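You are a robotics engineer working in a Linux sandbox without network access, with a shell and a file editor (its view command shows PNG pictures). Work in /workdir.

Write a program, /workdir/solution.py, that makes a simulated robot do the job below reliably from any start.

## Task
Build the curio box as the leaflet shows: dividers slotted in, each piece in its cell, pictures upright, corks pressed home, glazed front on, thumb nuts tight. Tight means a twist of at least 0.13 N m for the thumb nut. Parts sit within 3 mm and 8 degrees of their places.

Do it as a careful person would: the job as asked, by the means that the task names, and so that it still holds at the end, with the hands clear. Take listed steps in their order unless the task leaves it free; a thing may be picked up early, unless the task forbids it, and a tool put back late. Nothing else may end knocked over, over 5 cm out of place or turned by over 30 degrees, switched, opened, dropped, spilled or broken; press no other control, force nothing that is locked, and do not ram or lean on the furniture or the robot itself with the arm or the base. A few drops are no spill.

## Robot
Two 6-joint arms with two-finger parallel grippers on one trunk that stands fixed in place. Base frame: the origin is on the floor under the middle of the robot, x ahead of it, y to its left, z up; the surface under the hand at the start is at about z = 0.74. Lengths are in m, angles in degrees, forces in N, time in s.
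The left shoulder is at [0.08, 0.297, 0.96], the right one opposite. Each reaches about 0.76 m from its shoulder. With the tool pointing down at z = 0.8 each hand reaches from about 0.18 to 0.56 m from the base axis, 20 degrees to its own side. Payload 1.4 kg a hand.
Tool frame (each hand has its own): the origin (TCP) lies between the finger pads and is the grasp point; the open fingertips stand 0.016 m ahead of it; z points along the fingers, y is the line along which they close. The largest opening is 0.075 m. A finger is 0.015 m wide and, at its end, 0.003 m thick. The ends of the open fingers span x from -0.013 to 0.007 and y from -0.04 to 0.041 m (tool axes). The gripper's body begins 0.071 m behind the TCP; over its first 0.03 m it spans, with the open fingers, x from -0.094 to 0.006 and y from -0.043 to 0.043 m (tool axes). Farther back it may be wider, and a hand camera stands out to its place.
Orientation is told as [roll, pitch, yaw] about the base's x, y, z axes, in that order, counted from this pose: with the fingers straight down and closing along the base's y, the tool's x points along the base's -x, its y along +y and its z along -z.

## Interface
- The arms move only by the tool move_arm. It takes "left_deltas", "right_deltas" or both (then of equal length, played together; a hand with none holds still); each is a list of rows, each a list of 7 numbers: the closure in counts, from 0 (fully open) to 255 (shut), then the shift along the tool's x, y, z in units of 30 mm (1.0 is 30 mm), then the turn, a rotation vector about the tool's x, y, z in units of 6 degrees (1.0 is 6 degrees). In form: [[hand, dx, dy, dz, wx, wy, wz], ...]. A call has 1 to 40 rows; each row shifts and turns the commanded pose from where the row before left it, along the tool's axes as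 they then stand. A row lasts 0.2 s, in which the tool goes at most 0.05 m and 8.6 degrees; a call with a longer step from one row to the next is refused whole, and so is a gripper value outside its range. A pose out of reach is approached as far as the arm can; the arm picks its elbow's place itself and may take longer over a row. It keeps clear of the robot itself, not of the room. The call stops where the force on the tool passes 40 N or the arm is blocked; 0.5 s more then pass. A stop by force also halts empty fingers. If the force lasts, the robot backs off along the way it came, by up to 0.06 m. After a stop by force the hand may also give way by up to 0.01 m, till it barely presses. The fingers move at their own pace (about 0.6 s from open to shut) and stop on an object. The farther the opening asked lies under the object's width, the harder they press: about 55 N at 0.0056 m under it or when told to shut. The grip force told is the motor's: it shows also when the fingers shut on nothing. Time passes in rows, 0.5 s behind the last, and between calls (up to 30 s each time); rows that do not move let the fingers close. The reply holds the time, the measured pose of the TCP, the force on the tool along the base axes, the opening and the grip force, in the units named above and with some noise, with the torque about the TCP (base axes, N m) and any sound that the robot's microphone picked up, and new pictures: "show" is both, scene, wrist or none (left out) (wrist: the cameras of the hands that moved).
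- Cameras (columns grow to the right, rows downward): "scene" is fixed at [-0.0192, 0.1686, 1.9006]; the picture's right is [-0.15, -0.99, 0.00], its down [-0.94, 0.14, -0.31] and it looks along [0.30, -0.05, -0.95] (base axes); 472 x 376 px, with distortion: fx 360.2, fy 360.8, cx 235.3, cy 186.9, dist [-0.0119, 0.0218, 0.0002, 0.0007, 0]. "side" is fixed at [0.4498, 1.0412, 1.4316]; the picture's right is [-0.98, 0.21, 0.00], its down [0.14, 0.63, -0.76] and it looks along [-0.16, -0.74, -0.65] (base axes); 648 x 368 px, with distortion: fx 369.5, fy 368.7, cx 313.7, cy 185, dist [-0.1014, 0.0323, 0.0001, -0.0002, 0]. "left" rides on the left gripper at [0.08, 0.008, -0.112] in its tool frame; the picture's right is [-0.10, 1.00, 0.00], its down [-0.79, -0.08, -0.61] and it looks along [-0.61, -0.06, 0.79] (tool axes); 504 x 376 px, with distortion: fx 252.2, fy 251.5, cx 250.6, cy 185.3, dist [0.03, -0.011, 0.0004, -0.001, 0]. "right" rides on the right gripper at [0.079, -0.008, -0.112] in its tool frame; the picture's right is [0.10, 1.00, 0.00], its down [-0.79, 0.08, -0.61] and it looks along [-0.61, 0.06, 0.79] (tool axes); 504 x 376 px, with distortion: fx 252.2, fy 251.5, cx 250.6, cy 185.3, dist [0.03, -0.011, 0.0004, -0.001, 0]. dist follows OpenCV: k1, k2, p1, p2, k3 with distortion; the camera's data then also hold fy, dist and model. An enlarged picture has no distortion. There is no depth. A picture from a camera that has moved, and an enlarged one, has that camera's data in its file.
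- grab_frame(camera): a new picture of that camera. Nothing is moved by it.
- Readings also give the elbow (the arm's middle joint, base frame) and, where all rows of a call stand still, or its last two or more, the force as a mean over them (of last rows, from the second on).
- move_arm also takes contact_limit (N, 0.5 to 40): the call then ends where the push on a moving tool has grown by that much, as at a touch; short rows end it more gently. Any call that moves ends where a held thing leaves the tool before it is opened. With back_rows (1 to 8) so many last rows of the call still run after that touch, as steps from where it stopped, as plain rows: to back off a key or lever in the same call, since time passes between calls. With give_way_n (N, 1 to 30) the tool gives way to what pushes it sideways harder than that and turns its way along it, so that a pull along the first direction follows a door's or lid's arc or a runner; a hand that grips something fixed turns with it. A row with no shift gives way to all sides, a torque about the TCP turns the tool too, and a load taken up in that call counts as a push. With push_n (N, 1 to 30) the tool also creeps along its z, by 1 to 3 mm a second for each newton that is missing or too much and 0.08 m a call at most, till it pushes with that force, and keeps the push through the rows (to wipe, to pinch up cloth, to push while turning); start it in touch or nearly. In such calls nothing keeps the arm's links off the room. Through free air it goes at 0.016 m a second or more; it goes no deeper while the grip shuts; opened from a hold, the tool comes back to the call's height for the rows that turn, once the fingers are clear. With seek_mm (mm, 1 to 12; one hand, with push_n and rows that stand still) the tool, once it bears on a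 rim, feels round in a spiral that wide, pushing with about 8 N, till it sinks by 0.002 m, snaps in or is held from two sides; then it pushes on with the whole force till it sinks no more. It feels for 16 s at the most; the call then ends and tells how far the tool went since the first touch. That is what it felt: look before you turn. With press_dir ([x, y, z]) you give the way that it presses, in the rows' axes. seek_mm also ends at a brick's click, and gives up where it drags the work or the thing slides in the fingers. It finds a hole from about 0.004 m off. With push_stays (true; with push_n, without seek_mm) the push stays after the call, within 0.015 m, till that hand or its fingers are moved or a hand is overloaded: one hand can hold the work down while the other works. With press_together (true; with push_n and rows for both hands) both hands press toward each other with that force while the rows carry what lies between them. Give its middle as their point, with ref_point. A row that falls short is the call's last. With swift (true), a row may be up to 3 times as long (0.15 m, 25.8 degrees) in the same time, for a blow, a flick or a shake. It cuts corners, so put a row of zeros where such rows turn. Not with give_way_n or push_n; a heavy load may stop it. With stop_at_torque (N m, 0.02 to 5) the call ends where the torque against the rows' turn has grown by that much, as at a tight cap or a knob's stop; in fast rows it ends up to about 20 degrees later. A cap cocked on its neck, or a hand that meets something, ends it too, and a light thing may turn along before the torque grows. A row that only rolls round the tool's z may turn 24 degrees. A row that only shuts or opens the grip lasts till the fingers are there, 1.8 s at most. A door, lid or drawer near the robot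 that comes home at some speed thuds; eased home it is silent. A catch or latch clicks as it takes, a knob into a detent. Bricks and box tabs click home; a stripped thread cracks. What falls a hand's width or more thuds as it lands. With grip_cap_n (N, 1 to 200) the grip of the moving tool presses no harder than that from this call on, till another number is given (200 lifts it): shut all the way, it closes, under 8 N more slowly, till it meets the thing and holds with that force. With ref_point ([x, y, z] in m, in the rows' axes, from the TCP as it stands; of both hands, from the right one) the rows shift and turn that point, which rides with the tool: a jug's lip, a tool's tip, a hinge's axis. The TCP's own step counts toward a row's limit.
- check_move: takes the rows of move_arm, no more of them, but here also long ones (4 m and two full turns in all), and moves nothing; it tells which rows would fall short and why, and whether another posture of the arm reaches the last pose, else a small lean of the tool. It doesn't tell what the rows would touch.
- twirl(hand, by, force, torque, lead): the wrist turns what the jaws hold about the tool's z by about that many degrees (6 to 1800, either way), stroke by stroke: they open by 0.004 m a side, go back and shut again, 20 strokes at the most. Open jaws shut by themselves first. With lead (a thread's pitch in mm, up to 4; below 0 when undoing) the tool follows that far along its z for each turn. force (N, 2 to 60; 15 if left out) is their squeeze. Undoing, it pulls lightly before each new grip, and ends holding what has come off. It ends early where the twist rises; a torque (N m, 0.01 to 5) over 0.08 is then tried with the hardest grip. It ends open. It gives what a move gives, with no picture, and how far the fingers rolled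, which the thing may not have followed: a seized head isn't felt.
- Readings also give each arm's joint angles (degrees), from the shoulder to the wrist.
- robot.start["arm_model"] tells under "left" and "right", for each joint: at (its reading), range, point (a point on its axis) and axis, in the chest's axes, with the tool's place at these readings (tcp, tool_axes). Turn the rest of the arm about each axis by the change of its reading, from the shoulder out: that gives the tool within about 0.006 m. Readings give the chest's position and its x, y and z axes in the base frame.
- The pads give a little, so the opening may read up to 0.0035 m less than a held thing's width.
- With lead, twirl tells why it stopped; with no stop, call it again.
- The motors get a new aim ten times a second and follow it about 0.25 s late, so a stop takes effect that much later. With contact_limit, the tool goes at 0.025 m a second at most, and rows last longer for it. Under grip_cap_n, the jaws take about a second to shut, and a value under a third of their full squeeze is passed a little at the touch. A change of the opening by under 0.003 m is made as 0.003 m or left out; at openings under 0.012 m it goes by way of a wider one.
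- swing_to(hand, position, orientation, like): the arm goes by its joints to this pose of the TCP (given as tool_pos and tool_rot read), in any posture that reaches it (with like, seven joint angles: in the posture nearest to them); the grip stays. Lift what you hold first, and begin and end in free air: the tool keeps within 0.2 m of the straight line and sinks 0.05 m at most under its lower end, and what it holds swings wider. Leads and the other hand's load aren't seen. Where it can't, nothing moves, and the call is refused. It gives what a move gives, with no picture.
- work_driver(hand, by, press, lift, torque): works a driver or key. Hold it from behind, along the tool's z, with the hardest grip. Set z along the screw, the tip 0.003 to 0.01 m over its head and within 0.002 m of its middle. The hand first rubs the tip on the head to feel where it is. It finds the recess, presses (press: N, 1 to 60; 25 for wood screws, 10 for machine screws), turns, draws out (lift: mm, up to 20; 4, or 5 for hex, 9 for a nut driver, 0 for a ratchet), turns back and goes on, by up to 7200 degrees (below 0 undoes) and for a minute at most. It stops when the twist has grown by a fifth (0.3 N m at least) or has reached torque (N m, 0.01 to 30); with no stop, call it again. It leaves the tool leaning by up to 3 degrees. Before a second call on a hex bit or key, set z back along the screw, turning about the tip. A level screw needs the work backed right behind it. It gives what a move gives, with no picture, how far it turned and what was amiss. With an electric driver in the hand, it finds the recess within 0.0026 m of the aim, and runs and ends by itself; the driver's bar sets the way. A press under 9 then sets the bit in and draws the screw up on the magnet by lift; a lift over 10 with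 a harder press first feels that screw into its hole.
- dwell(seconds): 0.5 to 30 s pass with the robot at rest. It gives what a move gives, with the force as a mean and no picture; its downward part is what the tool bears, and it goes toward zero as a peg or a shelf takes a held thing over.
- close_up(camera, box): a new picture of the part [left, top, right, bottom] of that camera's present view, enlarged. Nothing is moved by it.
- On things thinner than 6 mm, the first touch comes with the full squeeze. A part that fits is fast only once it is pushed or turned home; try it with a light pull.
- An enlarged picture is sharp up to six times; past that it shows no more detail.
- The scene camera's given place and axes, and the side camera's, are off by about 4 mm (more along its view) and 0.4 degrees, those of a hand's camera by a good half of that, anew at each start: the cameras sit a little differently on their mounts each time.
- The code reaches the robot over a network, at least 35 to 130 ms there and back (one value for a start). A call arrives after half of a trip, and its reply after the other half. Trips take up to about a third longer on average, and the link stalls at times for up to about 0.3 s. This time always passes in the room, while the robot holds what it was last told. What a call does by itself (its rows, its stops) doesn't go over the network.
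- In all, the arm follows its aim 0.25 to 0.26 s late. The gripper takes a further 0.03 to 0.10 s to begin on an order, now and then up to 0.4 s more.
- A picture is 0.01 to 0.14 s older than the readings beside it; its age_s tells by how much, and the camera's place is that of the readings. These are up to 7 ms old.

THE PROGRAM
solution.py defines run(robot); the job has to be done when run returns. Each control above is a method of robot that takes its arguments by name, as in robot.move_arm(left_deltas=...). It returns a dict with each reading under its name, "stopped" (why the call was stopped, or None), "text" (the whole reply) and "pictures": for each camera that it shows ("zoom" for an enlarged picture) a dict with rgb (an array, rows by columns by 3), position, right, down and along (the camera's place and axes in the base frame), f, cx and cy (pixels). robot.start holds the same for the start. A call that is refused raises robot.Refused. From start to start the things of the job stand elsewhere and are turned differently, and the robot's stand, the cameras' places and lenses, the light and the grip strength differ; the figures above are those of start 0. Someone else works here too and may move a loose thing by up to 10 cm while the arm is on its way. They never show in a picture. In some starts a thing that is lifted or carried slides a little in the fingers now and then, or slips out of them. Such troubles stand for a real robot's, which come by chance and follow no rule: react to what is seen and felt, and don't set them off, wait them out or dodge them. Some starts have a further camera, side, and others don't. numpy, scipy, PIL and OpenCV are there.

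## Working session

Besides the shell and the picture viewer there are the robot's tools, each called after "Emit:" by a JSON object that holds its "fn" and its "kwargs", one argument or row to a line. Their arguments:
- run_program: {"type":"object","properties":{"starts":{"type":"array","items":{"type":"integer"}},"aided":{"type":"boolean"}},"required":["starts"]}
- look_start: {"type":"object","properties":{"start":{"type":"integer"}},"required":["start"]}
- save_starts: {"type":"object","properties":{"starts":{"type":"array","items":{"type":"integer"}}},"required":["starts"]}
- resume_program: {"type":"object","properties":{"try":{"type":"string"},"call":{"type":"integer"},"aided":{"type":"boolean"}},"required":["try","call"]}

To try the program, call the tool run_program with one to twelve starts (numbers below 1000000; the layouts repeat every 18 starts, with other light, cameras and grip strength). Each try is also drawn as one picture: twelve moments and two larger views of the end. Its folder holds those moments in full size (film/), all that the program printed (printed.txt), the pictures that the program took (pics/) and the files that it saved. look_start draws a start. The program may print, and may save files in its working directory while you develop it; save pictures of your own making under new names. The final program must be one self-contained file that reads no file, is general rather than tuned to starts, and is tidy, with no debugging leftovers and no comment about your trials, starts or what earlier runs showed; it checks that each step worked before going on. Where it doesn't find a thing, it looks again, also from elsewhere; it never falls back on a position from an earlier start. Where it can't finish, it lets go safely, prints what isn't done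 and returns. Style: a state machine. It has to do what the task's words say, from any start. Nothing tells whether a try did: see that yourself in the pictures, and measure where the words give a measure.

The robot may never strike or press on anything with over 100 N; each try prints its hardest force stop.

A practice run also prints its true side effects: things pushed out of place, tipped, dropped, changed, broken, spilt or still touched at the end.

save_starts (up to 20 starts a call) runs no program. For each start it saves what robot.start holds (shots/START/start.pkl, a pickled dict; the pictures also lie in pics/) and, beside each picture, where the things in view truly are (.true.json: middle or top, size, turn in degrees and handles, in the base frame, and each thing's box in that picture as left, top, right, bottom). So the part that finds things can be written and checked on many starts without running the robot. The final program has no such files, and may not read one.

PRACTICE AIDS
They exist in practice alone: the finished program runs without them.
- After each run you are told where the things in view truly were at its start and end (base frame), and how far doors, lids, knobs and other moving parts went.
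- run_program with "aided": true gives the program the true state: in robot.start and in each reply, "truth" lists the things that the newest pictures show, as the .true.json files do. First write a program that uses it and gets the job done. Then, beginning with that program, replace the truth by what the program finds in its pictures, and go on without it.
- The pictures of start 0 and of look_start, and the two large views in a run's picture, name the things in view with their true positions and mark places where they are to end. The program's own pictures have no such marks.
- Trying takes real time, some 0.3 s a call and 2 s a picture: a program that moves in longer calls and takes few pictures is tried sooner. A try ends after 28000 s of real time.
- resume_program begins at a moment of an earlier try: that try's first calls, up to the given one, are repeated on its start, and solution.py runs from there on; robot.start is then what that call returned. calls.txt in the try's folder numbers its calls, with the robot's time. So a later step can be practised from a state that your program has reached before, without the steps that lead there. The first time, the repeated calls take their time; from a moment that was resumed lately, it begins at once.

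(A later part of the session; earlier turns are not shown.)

```bash
cd /workdir; wc -l src/*.py; cat src/p9*.py
```

```text
   191 src/p1_geometry.py
   326 src/p2_vision.py
   112 src/p3_models.py
   253 src/p4_arm.py
   129 src/p5_space.py
   239 src/p6_parts.py
   166 src/p7_survey.py
   270 src/p8_bench.py
   147 src/p9_insert.py
    91 src/pa_fasten.py
   456 src/pb_job.py
  2380 total


# ---------------------------------------------------------------------------------------------
# Feeding a held part into its place

class Insertion:
    """Guides a held part by sight. Poses called `relative` are told from the part's goal.

    For a large part, the other arm is the `helper`: its camera shows from the side how the part hangs in the fingers.
    """

    def __init__(self, bench, arm, helper, part, held, goal):
        self.bench, self.arm, self.helper, self.part, self.held, self.goal = bench, arm, helper, part, held, goal
        self.depth, self.bias, self.tool = part.entry - part.goal[2, 3], np.zeros(6), arm.pose

    def tool_at(self, relative):
        return self.goal @ relative @ inv(self.held)

    def helper_pose(self, terrain):
        """The pose from which the other hand has the best view of the part, clear of the working arm."""
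        arm, helper, part = self.arm, self.helper, self.part
        busy = cKDTree(np.vstack([body_points(arm, arm.angles(self.tool_at(at(z=z)))) for z in (0, 0.04, 0.09)]))
        marks = apply(raised(self.goal, self.depth), part.outline[::1 + len(part.outline) // 60])
        holder = (self.tool_at(at(z=self.depth)), arm.hand()[1] + [WRIST, CAMERA])
        face = self.goal[:3, 1] if part.kind == "divider" else UP
        options = []
        for yaw, lean, distance, row in itertools.product(np.arange(0, 131, 15) * np.sign(SHOULDER[arm.side][1]),
                                                          (0, 12, 24, 36, 48), (0.29, 0.33, 0.38), (-0.15, -0.36)):
            pose = looking_at(helper, marks.mean(0), pointing(yaw * DEG, lean * DEG), distance, row)
            q, camera = helper.angles(pose), pose @ helper.calibration.mounts[helper.side]
            if helper.slack(q) < 6 * DEG or camera[0, 3] < 0.15:
                continue
            body = body_points(helper, q)
            if terrain.clearance(body - UP * 0.02, 12) and busy.query(body[::3])[0].min() > 0.08:
                local, rays = apply(inv(camera), marks), marks - camera[:3, 3]
                seen = np.mean((np.abs(local[:, :2] / local[:, 2:]) < [0.93, 0.7]).all(1)
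                               & (cast([holder, helper.hand(pose)], camera[:3, 3], rays)[1] > 1))
                options.append((seen**2 * min(abs(unit(rays.mean(0)) @ face), 0.55) / distance**0.5, pose))
        note("helper", len(options), max([o[0] for o in options] + [0]))  #D
        return max(options, key=lambda option: option[0])[1] if options else None

    def look(self, wide=False):
        """The part's relative pose."""
        picture, self.tool = self.bench.sight(self.arm, [(self.arm.pose @ self.held, self.part.bulk)])
        if not self.part.small:
            self.fit_large(picture, wide)
        elif wide:
            pose = self.tool @ self.held
            fit = self.bench.close_fit(self.arm, picture, self.tool, self.part, pose, [0.002, 0.0005, 0.002, 0.01, 0.03, 0.01])
            note("  in hand", fit.score, inv(self.tool) @ fit.pose @ inv(self.held))  #D
            if fit.score > 0.6 and np.abs(apply(fit.pose, self.part.points) - apply(pose, self.part.points)).max() > 1.2 * MM:
                self.held = inv(self.tool) @ fit.pose
        relative = inv(self.goal) @ self.tool @ self.held
        note("  look", relative, self.bench.score, self.arm.force)  #D
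        return relative

    def fit_large(self, picture, wide):
        """Measures how a large part hangs in the fingers."""
        bench, part, tool = self.bench, self.part, self.tool
        pictures, holder = [picture], (tool, self.arm.hand()[1] + [CAMERA])
        scenery = [TABLE, (bench.case, bench.marks()), holder]
        if self.helper:
            side, stand = bench.sight(self.helper, [holder, (tool @ self.held, part.bulk)])
            pictures.insert(0, close_up(bench.robot, self.helper.side, side, part.around(tool @ self.held, [1.1, 1.1, 1.4])))
            scenery.append(self.helper.hand(stand))
        variants = [tool @ frame(rot_y(a * DEG)) @ self.held for a in (-12, -9, -6, -4, -2, 2, 4, 6, 9, 12)]
        fit = Fit(pictures, tool @ self.held, part.solids, scenery, [0.004, 0.001, 0.004, 0.01, 0.05, 0.005], axes=tool,
                  reach=14 if wide else 0, rounds=(6, 4, 3, 2, 2), blind=part.kind == "divider", variants=variants)
        note("  large", fit.score, fit.count, inv(tool) @ fit.pose @ inv(self.held))  #D
        if wide or fit.score < 0.5: keep("large", pictures[0], fit, scenery)  #D
        if fit.score > 0.4:
            self.held = inv(tool) @ fit.pose

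    def align(self, wanted, probes, tolerance):
        """Comes down again and again, learning the arm's error, till the probes are where `wanted` puts them."""
        self.arm.line(raised(self.tool_at(wanted), 0.009))
        for gain in (1.0, 0.8, 0.6, 0.5, 0.5, 0.4, 0.4, 0.4):
            self.arm.come_down(self.tool_at(wanted), self.bias)
            reached = self.look()
            if (np.abs(apply(reached, probes) - apply(wanted, probes)) < np.multiply(tolerance, MM)).all():
                break
            self.bias += (self.arm.angles(self.tool_at(wanted)) - self.arm.angles(self.tool)) * gain

    def command(self, poses):
        self.arm.swing(*(self.arm.angles(self.tool_at(relative)) + self.bias for relative in poses))

    def drop_in(self):
        """Lowers the part straight into its seat, feeling round where it bears on the rim. Tells whether it is in."""
        arm, kind = self.arm, self.part.kind
        probes = np.array([(x, y, 0) for x, y in {"front": STUDS, "block": [(-15, -20), (15, 20)]}.get(kind, [(0, 0)])]) * MM
        self.align(at(z=self.depth + 3 * MM), probes, (0.45, 0.45, 2) if len(probes) == 1 else (0.65, 0.65, 2.5))
        arm.sink(8 * MM)
        for radius in (2, 3.2, 4.5, None):
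            if apply(self.look(), probes)[:, 2].max() < max(self.depth - 2 * MM, self.depth / 2):
                break
            if radius is None:
                return False
            arm.wiggle(radius * MM)
        arm.sink(self.depth, 4)
        for _ in range(3):
            arm.wiggle(2 * MM, 1)
            if apply(self.look(), probes)[:, 2].max() < 1.5 * MM + 0.5 * MM * (kind == "front"):
                return True
            arm.sink(3 * MM)
        return False

    def slot_in(self):
        """Feeds a divider in, first the end near the hand, then the other one. Tells whether it is down."""
        grip, half = inv(self.held), self.part.points[:, 0].max()
        end = np.sign(grip[0, 3] if abs(grip[0, 3]) > 0.012 else grip[0, 0])
        ends = np.array([[end * half, 0, 0], [-end * half, 0, 0]])

        def posed(back, aside, height, rise, swing=0.0):
            """The near end drawn back, aside and over the rim; the far end higher and swung aside (all in mm)."""
            turn = rot_z(-end * swing * MM / 2 / half) @ rot_y(end * rise * MM / 2 / half)
            return at(end * (half - back * MM), aside * MM, self.depth + height * MM) @ frame(turn) @ at(-end * half)

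        def heights():
            return (apply(self.look(), ends)[:, 2] - self.depth) / MM

        def to_and_fro(amount):
            return amount * np.array([1, 1, -1, -1, 1, 1, -1, -1, 0])

        self.align(posed(1, 0, 3, 7), ends, [(0.9, 0.35, 2), (3, 0.9, 3)])
        self.command([posed(1, 0, height, 7) for height in (0, -2, -4)])
        for amount in (3, 4.5, 6, None):
            if heights()[0] < -1.5:
                break
            if amount is None:
                return False
            self.command([posed(1, aside, -4, 7) for aside in to_and_fro(amount)])
        self.command([posed(back, 0, height, rise) for back, height, rise in ((0, -6, 7), (-2, -8, 7), (-3, -9, 6), (-3, -9, 4), (-3, -9, 2))])
        for amount in (4, 7, 10, 13, None):
            now = heights()
            if now[1] < -1.5:
                break
            if amount is None or now[0] > -1:
                return False
            self.command([posed(-3, 0, -9, 2, swing) for swing in to_and_fro(amount)])
        for _ in range(8):
            self.command([posed(0, 0, height, 0) for height in np.linspace(now.mean(), now.mean() - 12, 4)[1:]])
            before, now = now, heights()
            if now.mean() > before.mean() - 2:
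                if now.max() < 4 - self.depth / MM:
                    return True
                self.arm.wiggle(2 * MM)
        return False
```

```bash
cd /workdir; cat src/p4*.py
```

```text
# ---------------------------------------------------------------------------------------------
# Calibration and arm motion

NO_LOAD = np.zeros((0, 3))


class Calibration:
    """A Kalman filter for what the readings get wrong, and for the place of the case.

    Per arm it holds the joints' offsets and sag, a drift of the TCP that the joints take up, the tilt of the base and
    the camera's seat. The drift about cancels the offsets in the middle of the arm's range.
    """
    PART = {"left": slice(0, 20), "right": slice(20, 40)}
    MIDDLE = np.array([0, 32, 99, 49, 0, 0]) * DEG

    def __init__(self):
        mean = np.r_[np.zeros(6), np.array([0.03, 0.03, 0.4]) * DEG, np.zeros(11)]
        spread = np.r_[np.array([0.8, 0.6, 0.6, 4, 1.8, 3.5, 0.02, 0.05, 0.2]) * DEG, np.full(3, 4 * MM),
                       np.full(2, 0.7 * DEG), np.full(3, 2.2 * MM), np.full(3, 0.2 * DEG)]
        motion, torques = leverage("left", self.MIDDLE)
        ties = np.eye(20)
        ties[9:12, :9] = -np.c_[motion[:3], motion[:3, 1:4] * torques]
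        self.state = np.r_[ties @ mean, ties @ mean, 0, 0, 0]
        self.covariance = block_diag(*[ties * spread**2 @ ties.T] * 2, np.zeros((3, 3)))
        self.pivots = {side: frame(None, forward(side, self.MIDDLE)[0][:3, 3]) for side in SIDES}
        self.mounts = {}

    def own(self, side, state=None):
        return (self.state if state is None else state)[self.PART[side]]

    def base(self, side, state=None):
        return self.pivots[side] @ frame(rot([*self.own(side, state)[12:14], 0])) @ inv(self.pivots[side])

    def error(self, side, q, state=None):
        """What the joints' true angles differ by from these readings."""
        own, (motion, torques) = self.own(side, state), leverage(side, q)
        error = own[:6] + np.linalg.solve(motion.T @ motion + 1e-4 * np.eye(6), own[9:12] @ motion[:3])
        error[1:4] += own[6:9] * torques
        return error

    def tool(self, side, q, state=None):
        return self.base(side, state) @ forward(side, q + self.error(side, q, state))[0]

    def camera(self, side, q, state=None):
        return self.tool(side, q, state) @ self.mounts[side] @ twist(self.own(side, state)[14:])

    def case(self, state=None):
        return on_table(*(self.state if state is None else state)[40:])

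    def angles(self, side, pose):
        """The joint readings at which the tool truly has this pose, or comes as near to it as it can.

        The elbow's error grows as the inverse of its bend, so each round solves for the bend directly.
        """
        true = inverse(side, inv(self.base(side)) @ pose)
        true[2] = max(true[2], STRAIGHT)
        q = true + FOLDING * max(50 * DEG - true[2], 0)
        for _ in range(4):
            error = self.error(side, q)
            product = error[2] * (q[2] - STRAIGHT)
            bend = max(true[2] - STRAIGHT, 4 * DEG, 2 * np.sqrt(max(product, 0)))
            q = true - error
            q += FOLDING * (STRAIGHT + (bend + np.sqrt(abs(bend**2 - 4 * product))) / 2 - q[2])
        return q

    def expect_case(self, pose):
        """Starts anew from the scene camera's word on where the case is."""
        self.state[40:] = *pose[:2, 3], yaw_of(pose)
        self.covariance = block_diag(self.covariance[:40, :40], np.diag([6 * MM, 6 * MM, 0.5 * DEG]) ** 2)

    def update(self, side, q, fit, body, noise):
        """Takes in the fit of a body whose pose `body(state)` gives. Tells whether it was credible enough for that."""
        camera, axes, expected = self.camera(side, q), fit.axes, inv(body(self.state))

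        def apparent(state):
            return untwist(inv(axes) @ camera @ inv(self.camera(side, q, state)) @ body(state) @ expected @ axes)

        seen = untwist(inv(axes) @ fit.pose @ expected @ axes)
        noise = np.linalg.inv(fit.information * 0.3 + 1e-3 * np.eye(6)) + np.diag(noise) ** 2
        used = np.r_[np.arange(40)[self.PART[side]], 40:43]
        state, H = self.state.copy(), np.zeros((6, 43))
        for _ in range(2):
            here = apparent(state)
            H[:, used] = np.array([apparent(state + 1e-5 * step) - here for step in np.eye(43)[used]]).T / 1e-5
            spread = H @ self.covariance @ H.T + noise
            gain = self.covariance @ H.T @ np.linalg.inv(spread)
            miss = seen - here + H @ (state - self.state)
            state = self.state + gain @ miss
        note("    surprise", np.sqrt(miss @ np.linalg.solve(spread, miss) / 6))  #D
        if miss @ np.linalg.solve(spread, miss) > 6 * 4**2:
            return False
        self.state, self.covariance = state, self.covariance - gain @ spread @ gain.T
        return True


class Arm:
    """One arm, moved and read in true poses. `load` holds points of what it carries, in the tool frame."""
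    PLAY = np.array([0.8, 0.6, 0.6, 0.5, 0.8, 0.8]) * DEG
    KEEP_OFF = np.array([2, 2, 5, 1.5, 2, 2]) * DEG
    STIFFNESS = np.array([80.0, 80, 80, 40, 10, 10])

    def __init__(self, robot, side, calibration):
        self.robot, self.side, self.calibration = robot, side, calibration
        self.closure, self.load, self.heard, self.in_step = 0.0, NO_LOAD, 0, True
        self.take(robot.start)
        self.command = self.reading
        calibration.mounts[side] = inv(self.reading) @ Picture(robot.start["pictures"][side]).pose

    def take(self, reply):
        roll, pitch, yaw = np.array(reply[self.side + "_tool_rot"]) * DEG
        self.reading = frame(rot_z(yaw) @ rot_y(pitch) @ rot_x(roll) @ DOWN, reply[self.side + "_tool_pos"])
        self.q = inverse(self.side, self.reading)
        self.width = reply[self.side + "_width"]
        self.force = np.array(reply[self.side + "_ft_force"])
        self.torque = np.array(reply[self.side + "_wrist_torque"])
        self.reply = reply

    @property
    def pose(self):
        return self.calibration.tool(self.side, self.q)

    @property
    def camera(self):
        return self.calibration.camera(self.side, self.q)

    @property
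    def aim(self):
        """The true pose that the command stands for."""
        return self.calibration.tool(self.side, inverse(self.side, self.command))

    def angles(self, pose):
        return self.calibration.angles(self.side, pose)

    def true(self, q):
        return q + self.calibration.error(self.side, q)

    def slack(self, q):
        """How far the nearest joint is from its limit, as read or in truth. The elbow counts less, as it nears its end fast."""
        both = np.array([q, self.true(q)])
        room = np.minimum(both.min(0) - JOINT_LOW, JOINT_HIGH - both.max(0))
        room[2] = (min(room[2], q[2] - np.ptp(both[:, 2]) - JOINT_LOW[2]) - 6 * DEG) * 0.5
        return room.min()

    def paced(self, start, goal):
        """The poses, one a row, on the way between two joint readings. A nearly straight elbow moves slowly,
        and so does the arm where the readings' error changes fast."""
        shares = np.linspace(0, 1, 2 + int(np.abs(goal - start).max() / (4 * DEG)))
        path = start + (goal - start) * shares[:, None]
        ways = np.array([untwist(inv(a) @ b) for a, b in itertools.pairwise(forward(self.side, q)[0] for q in path)])
        elbow = np.abs(np.diff(path[:, 2])) / (np.interp(path[1:, 2] / DEG, (45, 85), (2.5, 6)) * DEG)
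        drift = np.abs(np.diff([self.true(q) - q for q in path], axis=0)).max(1) / DEG
        rows = np.r_[0, np.cumsum(np.max([norm(ways[:, :3]) / 0.045, norm(ways[:, 3:]) / (7.8 * DEG), elbow, drift], axis=0) + 1e-6)]
        return [forward(self.side, start + (goal - start) * share)[0]
                for share in np.interp(np.linspace(0, rows[-1], int(rows[-1]) + 2)[1:], rows, shares)]

    def swing(self, *waypoints, pause=0, **options):
        """Goes by the joints through these joint readings, each kept inside the limits."""
        steps = []
        for q in waypoints:
            for pose in self.paced(inverse(self.side, self.command), np.clip(q, JOINT_LOW + self.KEEP_OFF, JOINT_HIGH - self.KEEP_OFF)):
                steps.append(untwist(inv(self.command) @ pose))
                self.command = pose
        rows = [[float(v) for v in (self.closure, *step[:3] / 0.03, *step[3:] / (6 * DEG))]
                for step in steps + [np.zeros(6)] * pause]
        for first in range(0, len(rows), 40):
            self.take(self.robot.move_arm(**{self.side + "_deltas": rows[first:first + 40]}, **options))
            self.heard += self.reply["text"].count("heard: snap")
            if self.reply["stopped"] or "out of reach" in self.reply["text"]:
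                self.command, self.in_step = self.reading, False
                raise Trouble(f"the {self.side} arm stopped: {self.reply['stopped'] or 'it fell short'}")

    def send(self, poses, **options):
        self.swing(*map(self.angles, poses), **options)

    def get_in_step(self):
        """After a stop the robot's commanded pose is only roughly known; an absolute move sets it anew."""
        roll, pitch, yaw = Rotation.from_matrix(self.command[:3, :3] @ DOWN).as_euler("xyz", degrees=True)
        self.take(self.robot.swing_to(hand=self.side, position=self.command[:3, 3].tolist(), orientation=[roll, pitch, yaw]))
        self.in_step = True

    def line(self, *targets, step=40 * MM, turn=7 * DEG, **options):
        """Goes straight through these true poses."""
        poses, last = [], self.aim
        for target in targets:
            way = untwist(inv(last) @ target)
            count = int(max(norm(way[:3]) / step, norm(way[3:]) / turn)) + 1
            poses += [blend(last, target, (k + 1) / count) for k in range(count)]
            last = target
        self.send(poses, **options)

    def nudge(self, target, gain=1.0, **options):
        """Moves the command by what the tool lacks of this true pose."""
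        way = untwist(inv(self.pose) @ target) * gain
        count = int(max(norm(way[:3]) / 0.01, norm(way[3:]) / (4 * DEG))) + 1
        lead = inverse(self.side, self.command) - self.q
        self.swing(*(self.angles(self.pose @ twist(way * (k + 1) / count)) + lead for k in range(count)), **options)

    def settle(self, target, across=0.8 * MM, height=1.5 * MM, tries=5):
        for _ in range(tries):
            if gap_xy(self.pose, target) < across and abs(self.pose[2, 3] - target[2, 3]) < height:
                break
            self.nudge(target, 0.8)

    def come_down(self, target, bias):
        """Backs off and comes down to the pose, with the joints' play taken up the same way each time."""
        high, middle, low = (self.angles(raised(target, height)) + bias for height in (0.01, 0.004, 0))
        way = np.sign(low - high)
        way[[0, 4, 5]] = 1
        back = high - way * self.PLAY
        self.swing(self.angles(raised(self.aim, 0.008)), back, back, high, high, middle, low)

    def sink(self, depth, rows=3):
        self.send([raised(self.aim, -depth * (k + 1) / rows) for k in range(rows)])

    def wiggle(self, radius, turns=2):
        """Circles about the command, wider where the arm is softer."""
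        ring = [[radius * np.cos(a), (radius + 1.5 * MM) * np.sin(a), 0] for a in np.arange(6 * turns) * np.pi / 3]
        self.send([shifted(self.aim, rot_z(self.q[0]) @ offset) for offset in ring] + [self.aim])

    def leaning(self, q, point, force):
        """The joint command that makes a point of the tool, held up at these joint readings, bear with this force."""
        lever = forward(self.side, self.true(q))[0][:3, :3] @ point
        return q + np.r_[force, np.cross(lever, force)] @ leverage(self.side, self.true(q))[0] / self.STIFFNESS

    def jaws(self, width, **options):
        self.closure = float(np.clip(255 * (1 - width / 0.075), 0, 255))
        self.swing(pause=1, **options)

    def hand(self, tool=None, margin=1.5):
        """The hand as a body that hides things."""
        return self.pose if tool is None else tool, finger_models(round(self.width / MM), UNKNOWN, margin) + [PALM]

    def picture(self):
        picture = Picture(self.robot.grab_frame(camera=self.side)["pictures"][self.side])
        picture.pose = self.camera
        return picture


def enlarged(robot, camera, whole, low, high):
    """A part of a camera's view, with its pose carried over from the whole picture."""
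    picture = Picture(robot.close_up(camera=camera, box=[int(round(v)) for v in (*low, *high)])["pictures"]["zoom"])
    picture.pose = whole.pose @ inv(whole.told) @ picture.told
    return picture


def close_up(robot, camera, whole, points):
    """An enlarged picture that holds these points."""
    pixels = np.clip(whole.pixels(points), 0, whole.size)
    half = whole.size / 2 * np.clip((np.ptp(pixels, axis=0) / whole.size).max(), 1 / 6, 1)
    middle = np.clip((pixels.min(0) + pixels.max(0)) / 2, half, whole.size - half)
    return enlarged(robot, camera, whole, middle - half, middle + half)
```

```bash
cd /workdir; cat src/pa*.py src/pb*.py
```

```text
# ---------------------------------------------------------------------------------------------
# Pressing a cork and screwing a nut

def press_cork(bench, arm, target):
    """Presses with the shut fingertips, which `target` sets on the cork. Tells whether the cork has gone home."""
    bias = np.zeros(6)
    arm.line(raised(target, 0.016))
    for gain in (1.0, 0.7, 0.5):
        arm.come_down(raised(target, 0.005), bias)
        bias += (arm.angles(raised(target, 0.005)) - arm.angles(bench.sight(arm)[1])) * gain

    def bear(forces, pause):
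        arm.swing(*(arm.leaning(arm.angles(target) + bias, FINGERTIP, -UP * force) for force in forces), pause=pause)

    def height_under(*forces):
        bear(forces, 2)
        tool = bench.sight(arm)[1]
        note("  press", forces[-1], (apply(inv(target), apply(tool, FINGERTIP)) - FINGERTIP) / MM, (apply(tool, FINGERTIP)[2] - TABLE_Z) / MM, arm.force, bench.score, true_of("cork", tool))  #D
        return (apply(tool, FINGERTIP)[2] - TABLE_Z) / MM

    snaps, before = arm.heard, height_under(0, 3, 6, 8)
    bear((12, 16, 20, 23, 26, 28), 3)
    note("  pressed", arm.force)  #D
    after = height_under(22, 16, 10, 6)
    arm.line(raised(target, 0.01), raised(target, HOVER))
    note("  snaps", arm.heard - snaps)  #D
    return arm.heard > snaps or after < min(before - 0.9, CORK_HOME + 17.5) or after < CORK_HOME + 16.6


class Screwing:
    """Screws a nut down in strokes. Each goes clockwise through `angle` from the tool's pose `start`."""
    PITCH, NEAR, STEP, TIGHT = 0.8, 1.4, 6 * DEG, 0.2

    def __init__(self, bench, arm, nut, grip):
        cost, start, self.angle = stroke(arm, nut.pose, grip, bench.terrain(nut))
        note("  stroke", cost, self.angle / DEG, inv(start) @ arm.pose)  #D
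        if cost == np.inf:
            raise Trouble("there is no room to turn it")
        self.bench, self.arm, self.nut, self.start = bench, arm, nut, inv(nut.pose) @ start
        self.height, self.bias, self.free = NUT_CAUGHT, np.zeros(6), []

    def nut_at(self, lift=0.0):
        return raised(self.bench.case @ self.nut.goal, (self.height + lift - NUT_CAUGHT) * MM)

    def tool_at(self, angle, lift=0.0):
        return self.nut_at(lift) @ at(yaw=-angle) @ self.start

    def arc(self, first, last, lift, bias):
        angles = np.linspace(first, last, int(abs(last - first) / (7.5 * DEG)) + 2)[1:]
        return [self.arm.angles(self.tool_at(angle, lift)) + bias for angle in angles]

    def back(self):
        """Opens the jaws and turns back."""
        self.arm.jaws(NUT_OPENING)
        self.arm.swing(*self.arc(self.angle, 0, 2, self.bias), *self.arc(0, 0, 0, self.bias))

    def measure(self):
        """Measures the nut's height and how far the open jaws are off it. Tells whether the nut is seen on its stud."""
        bench, arm = self.bench, self.arm
        picture, tool = bench.sight(arm)
        fit = bench.close_fit(arm, picture, tool, self.nut, self.nut_at(), [0.0005, 0.0005, 0.003] + [0.002] * 3, np.eye(3), depths=())
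        note("  nut", self.height, (fit.pose[2, 3] - TABLE_Z) / MM, fit.score, inv(self.nut_at()) @ fit.pose, "tool", inv(self.tool_at(0)) @ tool, bench.score)  #D
        seen = fit.score > 0.45 and gap_xy(fit.pose, self.nut_at()) < 2.5 * MM
        if seen:
            self.height = np.clip((self.height + (fit.pose[2, 3] - TABLE_Z) / MM) / 2, NUT_SEATED - 0.5, NUT_CAUGHT + 0.5)
        self.bias += (arm.angles(self.tool_at(0)) - arm.angles(tool)) * 0.5
        lack = inv(tool) @ self.tool_at(0)
        bench.follow_case(arm, tool, 0.3)
        if norm(lack[:3, 3]) > 3 * MM:
            arm.nudge(arm.pose @ lack)
        return seen

    def turn(self):
        """One stroke with the hardest grip, in small steps once the nut is nearly down. Tells whether it is tight."""
        arm, twists = self.arm, []
        arm.jaws(0, grip_cap_n=200)
        if not 14 * MM < arm.width < 22 * MM:
            raise Trouble("the jaws have missed the nut")
        steps = int(self.angle / self.STEP) if self.height < NUT_SEATED + self.NEAR else 2
        for first, last in itertools.pairwise(np.linspace(0, self.angle, steps + 1)):
            arm.swing(*self.arc(first, last, -2, 0))
            twists.append(arm.torque[2])
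            if steps > 2 and len(twists) > 1 and np.mean(twists[-2:]) > np.median(self.free or [0.06]) + self.TIGHT:
                note("  tight", np.array(twists) * 100, self.free)  #D
                return True
        note("  twists", np.array(twists) * 100, arm.force, arm.width / MM)  #D
        self.free += twists * (steps == 2)
        self.height = max(self.height - self.PITCH * self.angle / (2 * np.pi), NUT_SEATED - 0.5)
        return False


# ---------------------------------------------------------------------------------------------
# The job

PARKED = {side: np.array([sign * 80, 5, 94, 72, 0, 0]) * DEG for side, sign in zip(SIDES, (1, -1))}


def calibration_views(arm, case, terrain, count):
    """Joint readings, as different as can be, at which the hand's camera shows the case."""
    views = []
    for yaw, lean, bank, distance, x in itertools.product((0, -35, 35, -70, 70), (20, 0, 40), (0, -20, 20),
                                                          (0.22, 0.19, 0.26), (0, -0.06, 0.06)):
        axes = pointing(bearing(arm.side, case[:3, 3]) + yaw * DEG, lean * DEG, bank * DEG)
        pose = looking_at(arm, apply(case, [x, 0, 0.02]), axes, distance)
        q = arm.angles(pose)
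        if arm.slack(q) > 4 * DEG and terrain.clearance(body_points(arm, q) - UP * 0.03, 12):
            views.append(q)
    chosen = views[:1]
    while len(chosen) < min(count, len(views)):
        chosen.append(max(views, key=lambda q: norm((chosen - q) * [3, 2, 1.5, 1, 1, 0.6]).min()))
    return chosen


def learn_from_view(arm, known):
    """Takes the case and the fingers in the hand's picture into the calibration, which has had `known` such views."""
    calibration, picture, best = arm.calibration, arm.picture(), None
    for roll in (0, -3, 3, -6, 6) if known < 3 else (0,):
        start = picture.pose @ at(yaw=roll * DEG) @ inv(picture.pose) @ calibration.case()
        fit = Fit([picture], start, CASE, [TABLE, arm.hand()], [0.02] * 3 + [0.1] * 3, axes=arm.pose,
                  reach=56 if known < 2 else 30, rounds=(8, 6, 4, 3, 2, 2))
        best = fit if best is None or fit.score > best.score else best
        if best.score > 0.75:
            break
    note("  view", known, best.score, best.count, inv(arm.pose) @ best.pose @ inv(calibration.case()) @ arm.pose)  #D
    keep("view", picture, best, [TABLE, arm.hand()], best.score < 0.65)  #D
    if best.score < 0.65 or not calibration.update(arm.side, arm.q, best, calibration.case, [0.5 * MM] * 3 + [0.1 * DEG] * 3):
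        return False
    picture.pose, ends, roots = arm.camera, finger_models(75, FINGER), finger_models(75)
    fit = Fit([picture], arm.pose, ends[:6] + ends[8:14], [TABLE, (arm.pose, roots[6:8] + roots[14:] + [PALM])],
              [0.004] * 3 + [0.002] * 3, reach=0 if known else 12)
    note("  fingers", fit.score, inv(arm.pose) @ fit.pose)  #D
    if fit.score > 0.6:
        calibration.update(arm.side, arm.q, fit, lambda state: calibration.tool(arm.side, arm.q, state),
                           [0.3 * MM] * 3 + [5 * DEG] * 3)
    return True


class Job:
    """The state machine. Each state does one step, checks it, and returns the next state.

    `part` is the part in work, `route` its way, and `held` its pose in the tool's frame while it is in the jaws.
    """
    TRIES = 10

    def __init__(self, robot):
        self.robot, self.bench, self.calibration = robot, Bench(robot), Calibration()
        self.arms = [Arm(robot, side, self.calibration) for side in SIDES]
        self.part, self.route, self.held, self.origin, self.calibrated = self.bench.parts[0], None, None, None, False

    def run(self):
        state = self.survey
        state = resumed(self, state)  #D
        while state:
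            try:
                entered(self, state)  #D
                state = state()
            except (Trouble, self.robot.Refused) as trouble:
                print(f"{self.part.name}: {trouble}")
                note("TROUBLE", self.part.name, str(trouble))  #D
                state = self.retry(self.recover) if state != self.finish else None
            except Exception:  #D
                state = crashed(self)  #D
        undone = [part.name for part in self.bench.parts if not part.done]
        print("Not done: " + ", ".join(undone) if undone else "The curio box is built.")

    def retry(self, state, count=1):
        """Counts a try at the part in work, and leads on to this state while tries are left."""
        self.part.tries += count
        return state if self.part.tries <= self.TRIES else self.finish

    def other(self, arm):
        return self.arms[arm is self.arms[0]]

    def swing(self, arm, q):
        waypoints = plan_swing(arm, q, self.bench.terrain(), self.other(arm))
        if waypoints is None:
            raise Trouble(f"the {arm.side} arm has no free way")
        arm.swing(*waypoints, pause=2)

    def go(self, arm, pose):
        self.swing(arm, arm.angles(pose))

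    def park(self, *arms):
        for arm in sorted(arms, key=lambda arm: -arm.pose[2, 3]):
            if np.abs(arm.q - PARKED[arm.side]).max() > 8 * DEG:
                self.swing(arm, PARKED[arm.side])
            if not arm.in_step:
                arm.get_in_step()

    def look_from(self, arm, pose):
        self.park(self.other(arm))
        arm.jaws(0.075)
        self.go(arm, pose)

    def take_hold(self):
        """Comes down on the part and shuts the jaws on it."""
        part, route, arm = self.part, self.route, self.route.arm
        self.origin = part.pose @ route.touch
        arm.settle(raised(self.origin, 0.027), 1.5 * MM, 3 * MM)
        arm.nudge(self.origin, pause=1)
        arm.settle(self.origin, 1.2 * MM)
        note("  at grip", inv(self.origin) @ arm.pose, arm.force)  #D
        arm.jaws(0, grip_cap_n=40 if part.small else 200)
        note("  shut", arm.width / MM, arm.reply[arm.side + "_finger_force"], inv(self.origin) @ arm.pose, arm.force)  #D
        if not self.holds() or arm.width > part.width(route.grip) + 3 * MM:
            raise Trouble("the jaws haven't shut on it")

    def holds(self):
        return self.route.arm.width > max(self.part.width(self.route.grip) - 5 * MM, MM)

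    def let_go(self, pose, opening=16 * MM):
        """Opens the jaws on a part that stands at this pose, and draws the hand up."""
        arm = self.route.arm
        arm.swing(inverse(arm.side, blend(arm.command, arm.reading, 0.7)))
        arm.jaws(max(arm.width + RELEASE + MM, opening))
        self.part.pose, self.held, arm.load = pose, None, NO_LOAD
        arm.line(raised(arm.pose, 0.06))

    def follow_case(self, before):
        """Keeps the route's end in the case, which stood at `before`."""
        if self.bench.in_case(self.bench.case @ inv(before) @ self.route.end):
            self.route = self.route._replace(end=self.bench.case @ inv(before) @ self.route.end)

    # The states

    def survey(self):
        self.park(*self.arms)
        self.bench.survey(self.arms)
        if not self.calibrated:
            return self.calibrate
        return self.search if self.bench.missing() else self.choose

    def calibrate(self):
        bench = self.bench
        self.calibration.expect_case(bench.case)
        for arm in self.arms:
            self.park(self.other(arm))
            known = 0
            for q in calibration_views(arm, bench.case, bench.terrain(), 12):
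                if known < 7:
                    self.swing(arm, q)
                    arm.swing(pause=6 if known < 2 else 0)
                    known += learn_from_view(arm, known)
            if known < 4:
                raise Trouble(f"the {arm.side} camera doesn't show the case")
        note("calibrated", inv(bench.case) @ self.calibration.case(), self.calibration.state[:20] / MM, self.calibration.state[20:40] / MM)  #D
        bench.move_all(self.calibration.case() @ inv(bench.case))
        self.calibrated = True
        return self.search if bench.missing() else self.choose

    def search(self):
        """Looks with the hands' cameras for the parts that the scene camera doesn't show."""
        bench = self.bench
        for points in bench.blind_spots():
            wanted = [part for part in bench.missing() if part.small]
            for arm, pose in viewpoints(self.arms, points, bench.terrain())[:1] if wanted else ():
                self.look_from(arm, pose)
                picture = arm.picture()
                area = points[:, :2].mean(0) + np.array([[-0.15], [0.15]])
                view = Overview([picture], area, [PLATE, arm.hand(), (bench.leaflet, LEAFLET)])
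                view.keep_to(bench.mat)
                view.hide(bench.bodies() + [(part.pose, FRONT_PANE) for part in bench.others() if part.kind == "front"], 3)
                note("  search", points.mean(0) / MM, len(points))  #D
                keep("search", picture)  #D
                bench.assign(view, wanted)
        if bench.missing():
            bench.empty.clear()
        return self.choose

    def choose(self):
        """Takes up the next part of the leaflet, and of several like pieces the one that is easiest to get."""
        bench = self.bench
        waiting = [part for part in bench.parts if not part.done]
        if not waiting:
            return self.finish
        part = waiting[0]
        if part.name == "short divider":
            part = max((twin for twin in waiting if twin.name == part.name), key=lambda twin: gap_xy(bench.case @ twin.goal, bench.rack))
        self.part = part
        if part.placed:
            return self.press if part.kind == "cork" else self.screw
        pieces = [twin for twin in waiting if twin.name == part.name and twin.pose is not None]
        if not pieces or bench.disturbed():
            return self.retry(self.survey)
        stages, routes = bench.stages(part), {}
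        for piece in pieces:
            router = Router(self.arms, part, bench.case @ part.goal, bench.terrain(piece))
            route = router.best(piece.pose, stages)
            if route is None and part.small and not any(routes.values()):
                route = plan_drag(self.arms, part, piece.pose, router)
            note("  route", piece.pose[:2, 3] / MM, route and (route.cost, route.deed, route.arm.side, np.arccos(-route.grip[2, 2]) / DEG, route.grip[0, 3] / MM, np.arcsin(route.touch[2, 1]) / DEG, route.end[:2, 3] / MM))  #D
            routes[piece] = route
        stock, handle = [piece for piece in pieces if piece in bench.stock()], None
        if stock and (astray(bench.rack, bench.home) or not all(routes.values())):
            handle = min(bench.stock(), key=lambda piece: piece.pose[0, 3])
            if not any(route for piece, route in routes.items() if piece is not handle):
                shift = plan_shift(self.arms, bench, handle, [piece for piece in stock if piece is not handle] or stock)
                note("  shift", shift and (shift.cost, inv(bench.home) @ shift.end @ inv(handle.pose) @ bench.rack, np.arcsin(shift.touch[2, 1]) / DEG))  #D
                if shift:
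                    self.part, self.route = handle, shift
                    return self.approach
        options = [(route.cost - 20 * bench.in_case(piece.pose) + 50 * (route.deed == "drag" or piece is handle), route, piece)
                   for piece, route in routes.items() if route]
        if not options:
            print(f"{part.name}: it is out of reach")
            return self.retry(self.survey, 3)
        _, self.route, piece = min(options, key=lambda option: option[0])
        part.pose, piece.pose = piece.pose, part.pose
        return self.approach

    def approach(self):
        """Brings the hand over the part and measures it."""
        part, route, arm, expected = self.part, self.route, self.route.arm, self.part.pose
        self.park(self.other(arm))
        arm.jaws(0 if route.deed == "drag" else part.opening(route.touch), grip_cap_n=200)
        self.go(arm, raised(expected @ route.touch, 0.07 if route.deed == "drag" else HOVER))
        found = self.bench.locate(arm, part)
        if found is None:
            self.bench.empty.append(expected)
            part.pose = None if part.small else expected
            return self.retry(self.survey)
        if found is not part or gap_yaw(part.pose, expected) > 12 * DEG or arm.slack(arm.angles(part.pose @ route.touch)) < DEG:
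            return self.retry(self.choose)
        return {"drag": self.drag, "shift": self.shift}.get(route.deed, self.grip)

    def drag(self):
        """Draws a far part nearer, with a light touch on its far edge."""
        part, arm = self.part, self.route.arm
        start, way = part.pose @ self.route.touch, (self.route.end - part.pose)[:3, 3] * [1, 1, 0]
        note("  true", true_at(part.name, part.pose, self.robot))  #D
        arm.line(raised(start, 0.02))
        arm.settle(raised(start, 0.008), MM, 2 * MM)
        note("  at drag", inv(start) @ arm.pose, arm.force)  #D
        press = 3
        arm.swing(*(arm.leaning(arm.angles(start), FINGERTIP, -UP * force) for force in np.linspace(0, press, 5)), pause=2)
        note("  touch", (arm.pose[:3, 3] - start[:3, 3]) / MM, arm.force, true_at(part.name, part.pose, self.robot))  #D
        before = arm.pose
        for share in np.arange(1, 4) / 3:
            arm.swing(*(arm.leaning(arm.angles(shifted(start, way * s)), FINGERTIP, -UP * press) for s in np.linspace(share - 1 / 3, share, 5)[1:]))
            note("  pulled", (arm.pose[:3, 3] - start[:3, 3]) / MM, arm.force, true_at(part.name, part.pose, self.robot))  #D
            keep("pull", arm.picture())  #D
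        part.pose = levelled(shifted(part.pose, arm.pose[:3, 3] - before[:3, 3]))
        arm.line(raised(arm.pose, 0.01), raised(arm.pose, 0.06), step=15 * MM)
        note("  dragged", true_at(part.name, part.pose, self.robot))  #D
        return self.retry(self.choose)

    def shift(self):
        """Slides the rack over the mat, holding it by one of its dividers."""
        bench, part, route, arm = self.bench, self.part, self.route, self.route.arm
        seat, end = inv(bench.rack) @ part.pose, route.end @ route.touch
        end = shifted(end, (route.end - end @ inv(route.grip))[:3, 3] * [1, 1, 0] + 2 * MM * UP)
        self.take_hold()
        note("  rack truth", true_rack(self.robot))  #D
        arm.line(end, step=8 * MM, turn=2 * DEG)
        arm.settle(end, 2 * MM, 4 * MM, 3)
        note("  shifted", inv(end) @ arm.pose, arm.force, arm.width / MM, true_rack(self.robot))  #D
        bench.move_rack(levelled(arm.pose @ inv(route.grip) @ inv(seat)))
        self.let_go(part.pose, 24 * MM)
        if not bench.find_rack(arm.picture(), [arm.hand()]):
            raise Trouble("the rack isn't where it was put")
        note("  rack truth", true_rack(self.robot))  #D
        return self.retry(self.choose)

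    def grip(self):
        """Takes the part, lifts it and measures how it sits in the fingers."""
        bench, part, route, arm = self.bench, self.part, self.route, self.route.arm
        racked = part in bench.stock()
        self.take_hold()
        held = inv(arm.pose) @ part.pose
        if part.kind != "front":
            held = frame(rot(np.cross(held[:3, :3] @ route.grip[:3, 1], [0, 1, 0]))) @ held
        held[1, 3] -= apply(held, part.middle)[1]
        self.held, part.pose, arm.load = held, None, apply(held, part.outline)
        if part.small:
            self.measure_held([0.002, 0.0005, 0.002, 0.01, 0.004, 0.01], (-4, -2, 2, 4))
        arm.line(raised(self.origin, HOVER + 0.012), step=10 * MM)
        if part.small:
            self.measure_held([0.001, 0.0005, 0.001, 0.01, 0.004, 0.01], ())
        if not self.holds():
            raise Trouble("it hasn't come along")
        if racked and not bench.find_rack(arm.picture(), [arm.hand(), (arm.pose @ self.held, part.bulk)]):
            note("  RACK NOT SEEN", true_rack(self.robot))  #D
        return self.carry()

    def carry(self):
        return self.put_down if self.route.deed == "stage" and self.part.small else self.insert

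    def measure_held(self, sigma, depths):
        arm = self.route.arm
        fit = self.bench.close_fit(arm, arm.picture(), arm.pose, self.part, arm.pose @ self.held, sigma, depths=depths)
        note("  held", fit.score, fit.count, inv(arm.pose) @ fit.pose @ inv(self.held), "ideal", inv(arm.pose) @ fit.pose @ self.route.grip)  #D
        if fit.score > 0.45:
            self.held = inv(arm.pose) @ fit.pose

    def put_down(self):
        """Sets the part on the mat, from where it is taken again with another grip or by the other hand."""
        arm = self.route.arm
        target = self.route.end @ inv(self.held)
        self.go(arm, raised(target, HOVER))
        arm.settle(raised(target, 0.012), 2 * MM, 3 * MM)
        arm.settle(raised(target, -0.003), 2 * MM, MM, 4)
        note("  down", inv(target) @ arm.pose, arm.force)  #D
        self.let_go(levelled(arm.pose @ self.held))
        return self.retry(self.choose)

    def insert(self):
        """Brings the part over its place and feeds it in."""
        bench, part, route, arm = self.bench, self.part, self.route, self.route.arm
        helper = None if part.small else self.other(arm)
        self.go(arm, raised(route.end, max(0.065, part.entry - part.goal[2, 3] + 0.04)) @ inv(self.held))
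        tool, before = bench.sight(arm, [(arm.pose @ self.held, part.bulk)])[1], bench.case
        note("  over", inv(tool) @ arm.pose, bench.score)  #D
        if gap_xy(tool, arm.pose) > 5 * MM:
            bench.follow_case(arm, tool)
            self.follow_case(before)
        insertion = Insertion(bench, arm, helper, part, self.held, self.route.end)
        if helper:
            stand = insertion.helper_pose(bench.terrain())
            if stand is None:
                insertion.helper = None
            else:
                helper.jaws(0.075)
                self.go(helper, stand)
        insertion.look(wide=True)
        seated = insertion.slot_in() if part.kind == "divider" else insertion.drop_in()
        self.held = insertion.held
        if not seated:
            raise Trouble("it doesn't go in")
        if part.kind == "nut":
            return self.start_nut
        self.let_go(insertion.goal)
        return self.check if route.deed == "insert" else self.retry(self.choose)

    def check(self):
        """Looks whether the part has stayed in its place, from a second side if it doesn't seem so."""
        bench, part = self.bench, self.part
        goal = bench.case @ part.goal

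        def home(pose):
            return pose is not None and norm(apply(pose, part.points) - apply(goal, part.points)).max() < 3.5 * MM

        pose = bench.in_place(self.route.arm, part)
        note("  true", true_of(part.name, part.pose))  #D
        if not home(pose):
            top = apply(goal, part.points[part.points[:, 2] > part.points[:, 2].max() - MM])
            for arm, stand in viewpoints(self.arms, raised(np.eye(4), 0.003)[:3, 3] + top, bench.terrain())[:1]:
                self.look_from(arm, stand)
                pose = bench.in_place(arm, part)
        if not home(pose):
            part.pose = pose
            raise Trouble("it isn't in its place")
        part.pose, part.placed, part.done = goal, True, part.kind != "cork"
        return self.choose

    def press(self):
        """Presses a cork home."""
        bench, cork = self.bench, self.part
        top, terrain, options = apply(cork.pose, [0, 0, 0.016]), bench.terrain(), []
        for arm, lean, yaw in itertools.product(self.arms, (15, 25, 35), (0, -25, 25)):
            axes = pointing(bearing(arm.side, top) + yaw * DEG, lean * DEG)
            pose = frame(axes, top - axes @ FINGERTIP)
            options.append((strain(arm, raised(pose, 0.004), 0, terrain) + 0.2 * lean + 0.1 * abs(yaw) + (arm is not self.route.arm), arm, pose))
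        cost, arm, pose = min(options, key=lambda option: option[0])
        note("  press with", cost, arm.side, np.arccos(-pose[2, 2]) / DEG, arm.angles(pose) / DEG)  #D
        if cost == np.inf:
            raise Trouble("no hand gets at it")
        self.park(self.other(arm))
        arm.jaws(0, grip_cap_n=200)
        self.go(arm, raised(pose, HOVER))
        if not press_cork(bench, arm, pose):
            raise Trouble("it hasn't gone home")
        cork.goal = at(*cork.goal[:2, 3], CORK_HOME * MM)
        cork.pose, cork.done = bench.case @ cork.goal, True
        return self.choose

    def start_nut(self):
        """Gives a nut its first turn before the jaws let go of it."""
        bench, nut, arm = self.bench, self.part, self.route.arm
        self.held, arm.load, nut.pose, nut.placed = None, NO_LOAD, bench.case @ nut.goal, True
        bench.follow_case(arm, bench.sight(arm)[1])
        screwing = Screwing(bench, arm, nut, self.route.grip)
        screwing.turn()
        screwing.back()
        return self.tighten(screwing)

    def screw(self):
        """Comes back to a nut that is on its stud."""
        arm = self.route.arm
        screwing = Screwing(self.bench, arm, self.part, self.route.grip)
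        start = screwing.tool_at(0)
        self.park(self.other(arm))
        arm.jaws(NUT_OPENING)
        self.go(arm, raised(start, HOVER))
        arm.line(raised(start, 0.012))
        arm.settle(start)
        return self.tighten(screwing)

    def tighten(self, screwing):
        nut, arm, unseen = self.part, screwing.arm, 0
        for _ in range(int(3600 * DEG / screwing.angle)):
            unseen = 0 if screwing.measure() else unseen + 1
            if unseen > 3:
                nut.pose, nut.placed = None, False
                raise Trouble("it isn't seen on its stud")
            if screwing.turn():
                arm.jaws(NUT_OPENING)
                arm.line(raised(arm.pose, 0.05))
                nut.goal = at(*nut.goal[:2, 3], NUT_SEATED * MM)
                nut.pose, nut.done = self.bench.case @ nut.goal, True
                return self.choose
            screwing.back()
        raise Trouble("it doesn't get tight")

    def recover(self):
        """Draws the hands up. A part that is still held goes on its way; else the bench is surveyed anew."""
        if self.held is not None and not self.holds():
            self.held, self.route.arm.load = None, NO_LOAD
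        for arm in sorted(self.arms, key=lambda arm: -arm.pose[2, 3]):
            with contextlib.suppress(Trouble):
                if arm.pose[2, 3] < TABLE_Z + 0.11:
                    if arm.closure == 255 and arm.width > MM and not len(arm.load):
                        arm.jaws(arm.width + 0.012)
                    arm.line(raised(arm.pose, 0.05))
                self.park(arm)
        if self.held is None:
            return self.survey
        self.park(*self.arms)
        before = self.bench.case
        self.bench.find_case(self.bench.scene(), [PLATE] + [arm_body(arm) for arm in self.arms])
        self.follow_case(before)
        return self.carry()

    def finish(self):
        """Puts back what is still held, and takes the hands clear."""
        if self.held is not None:
            self.go(self.route.arm, raised(self.origin, HOVER))
            self.route.arm.settle(raised(self.origin, 0.015))
            self.route.arm.settle(self.origin, 1.5 * MM, tries=3)
            self.let_go(self.route.arm.pose @ self.held)
        self.park(*self.arms)


def run(robot):
    robot = Logged(robot)  #D
    Job(robot).run()
```

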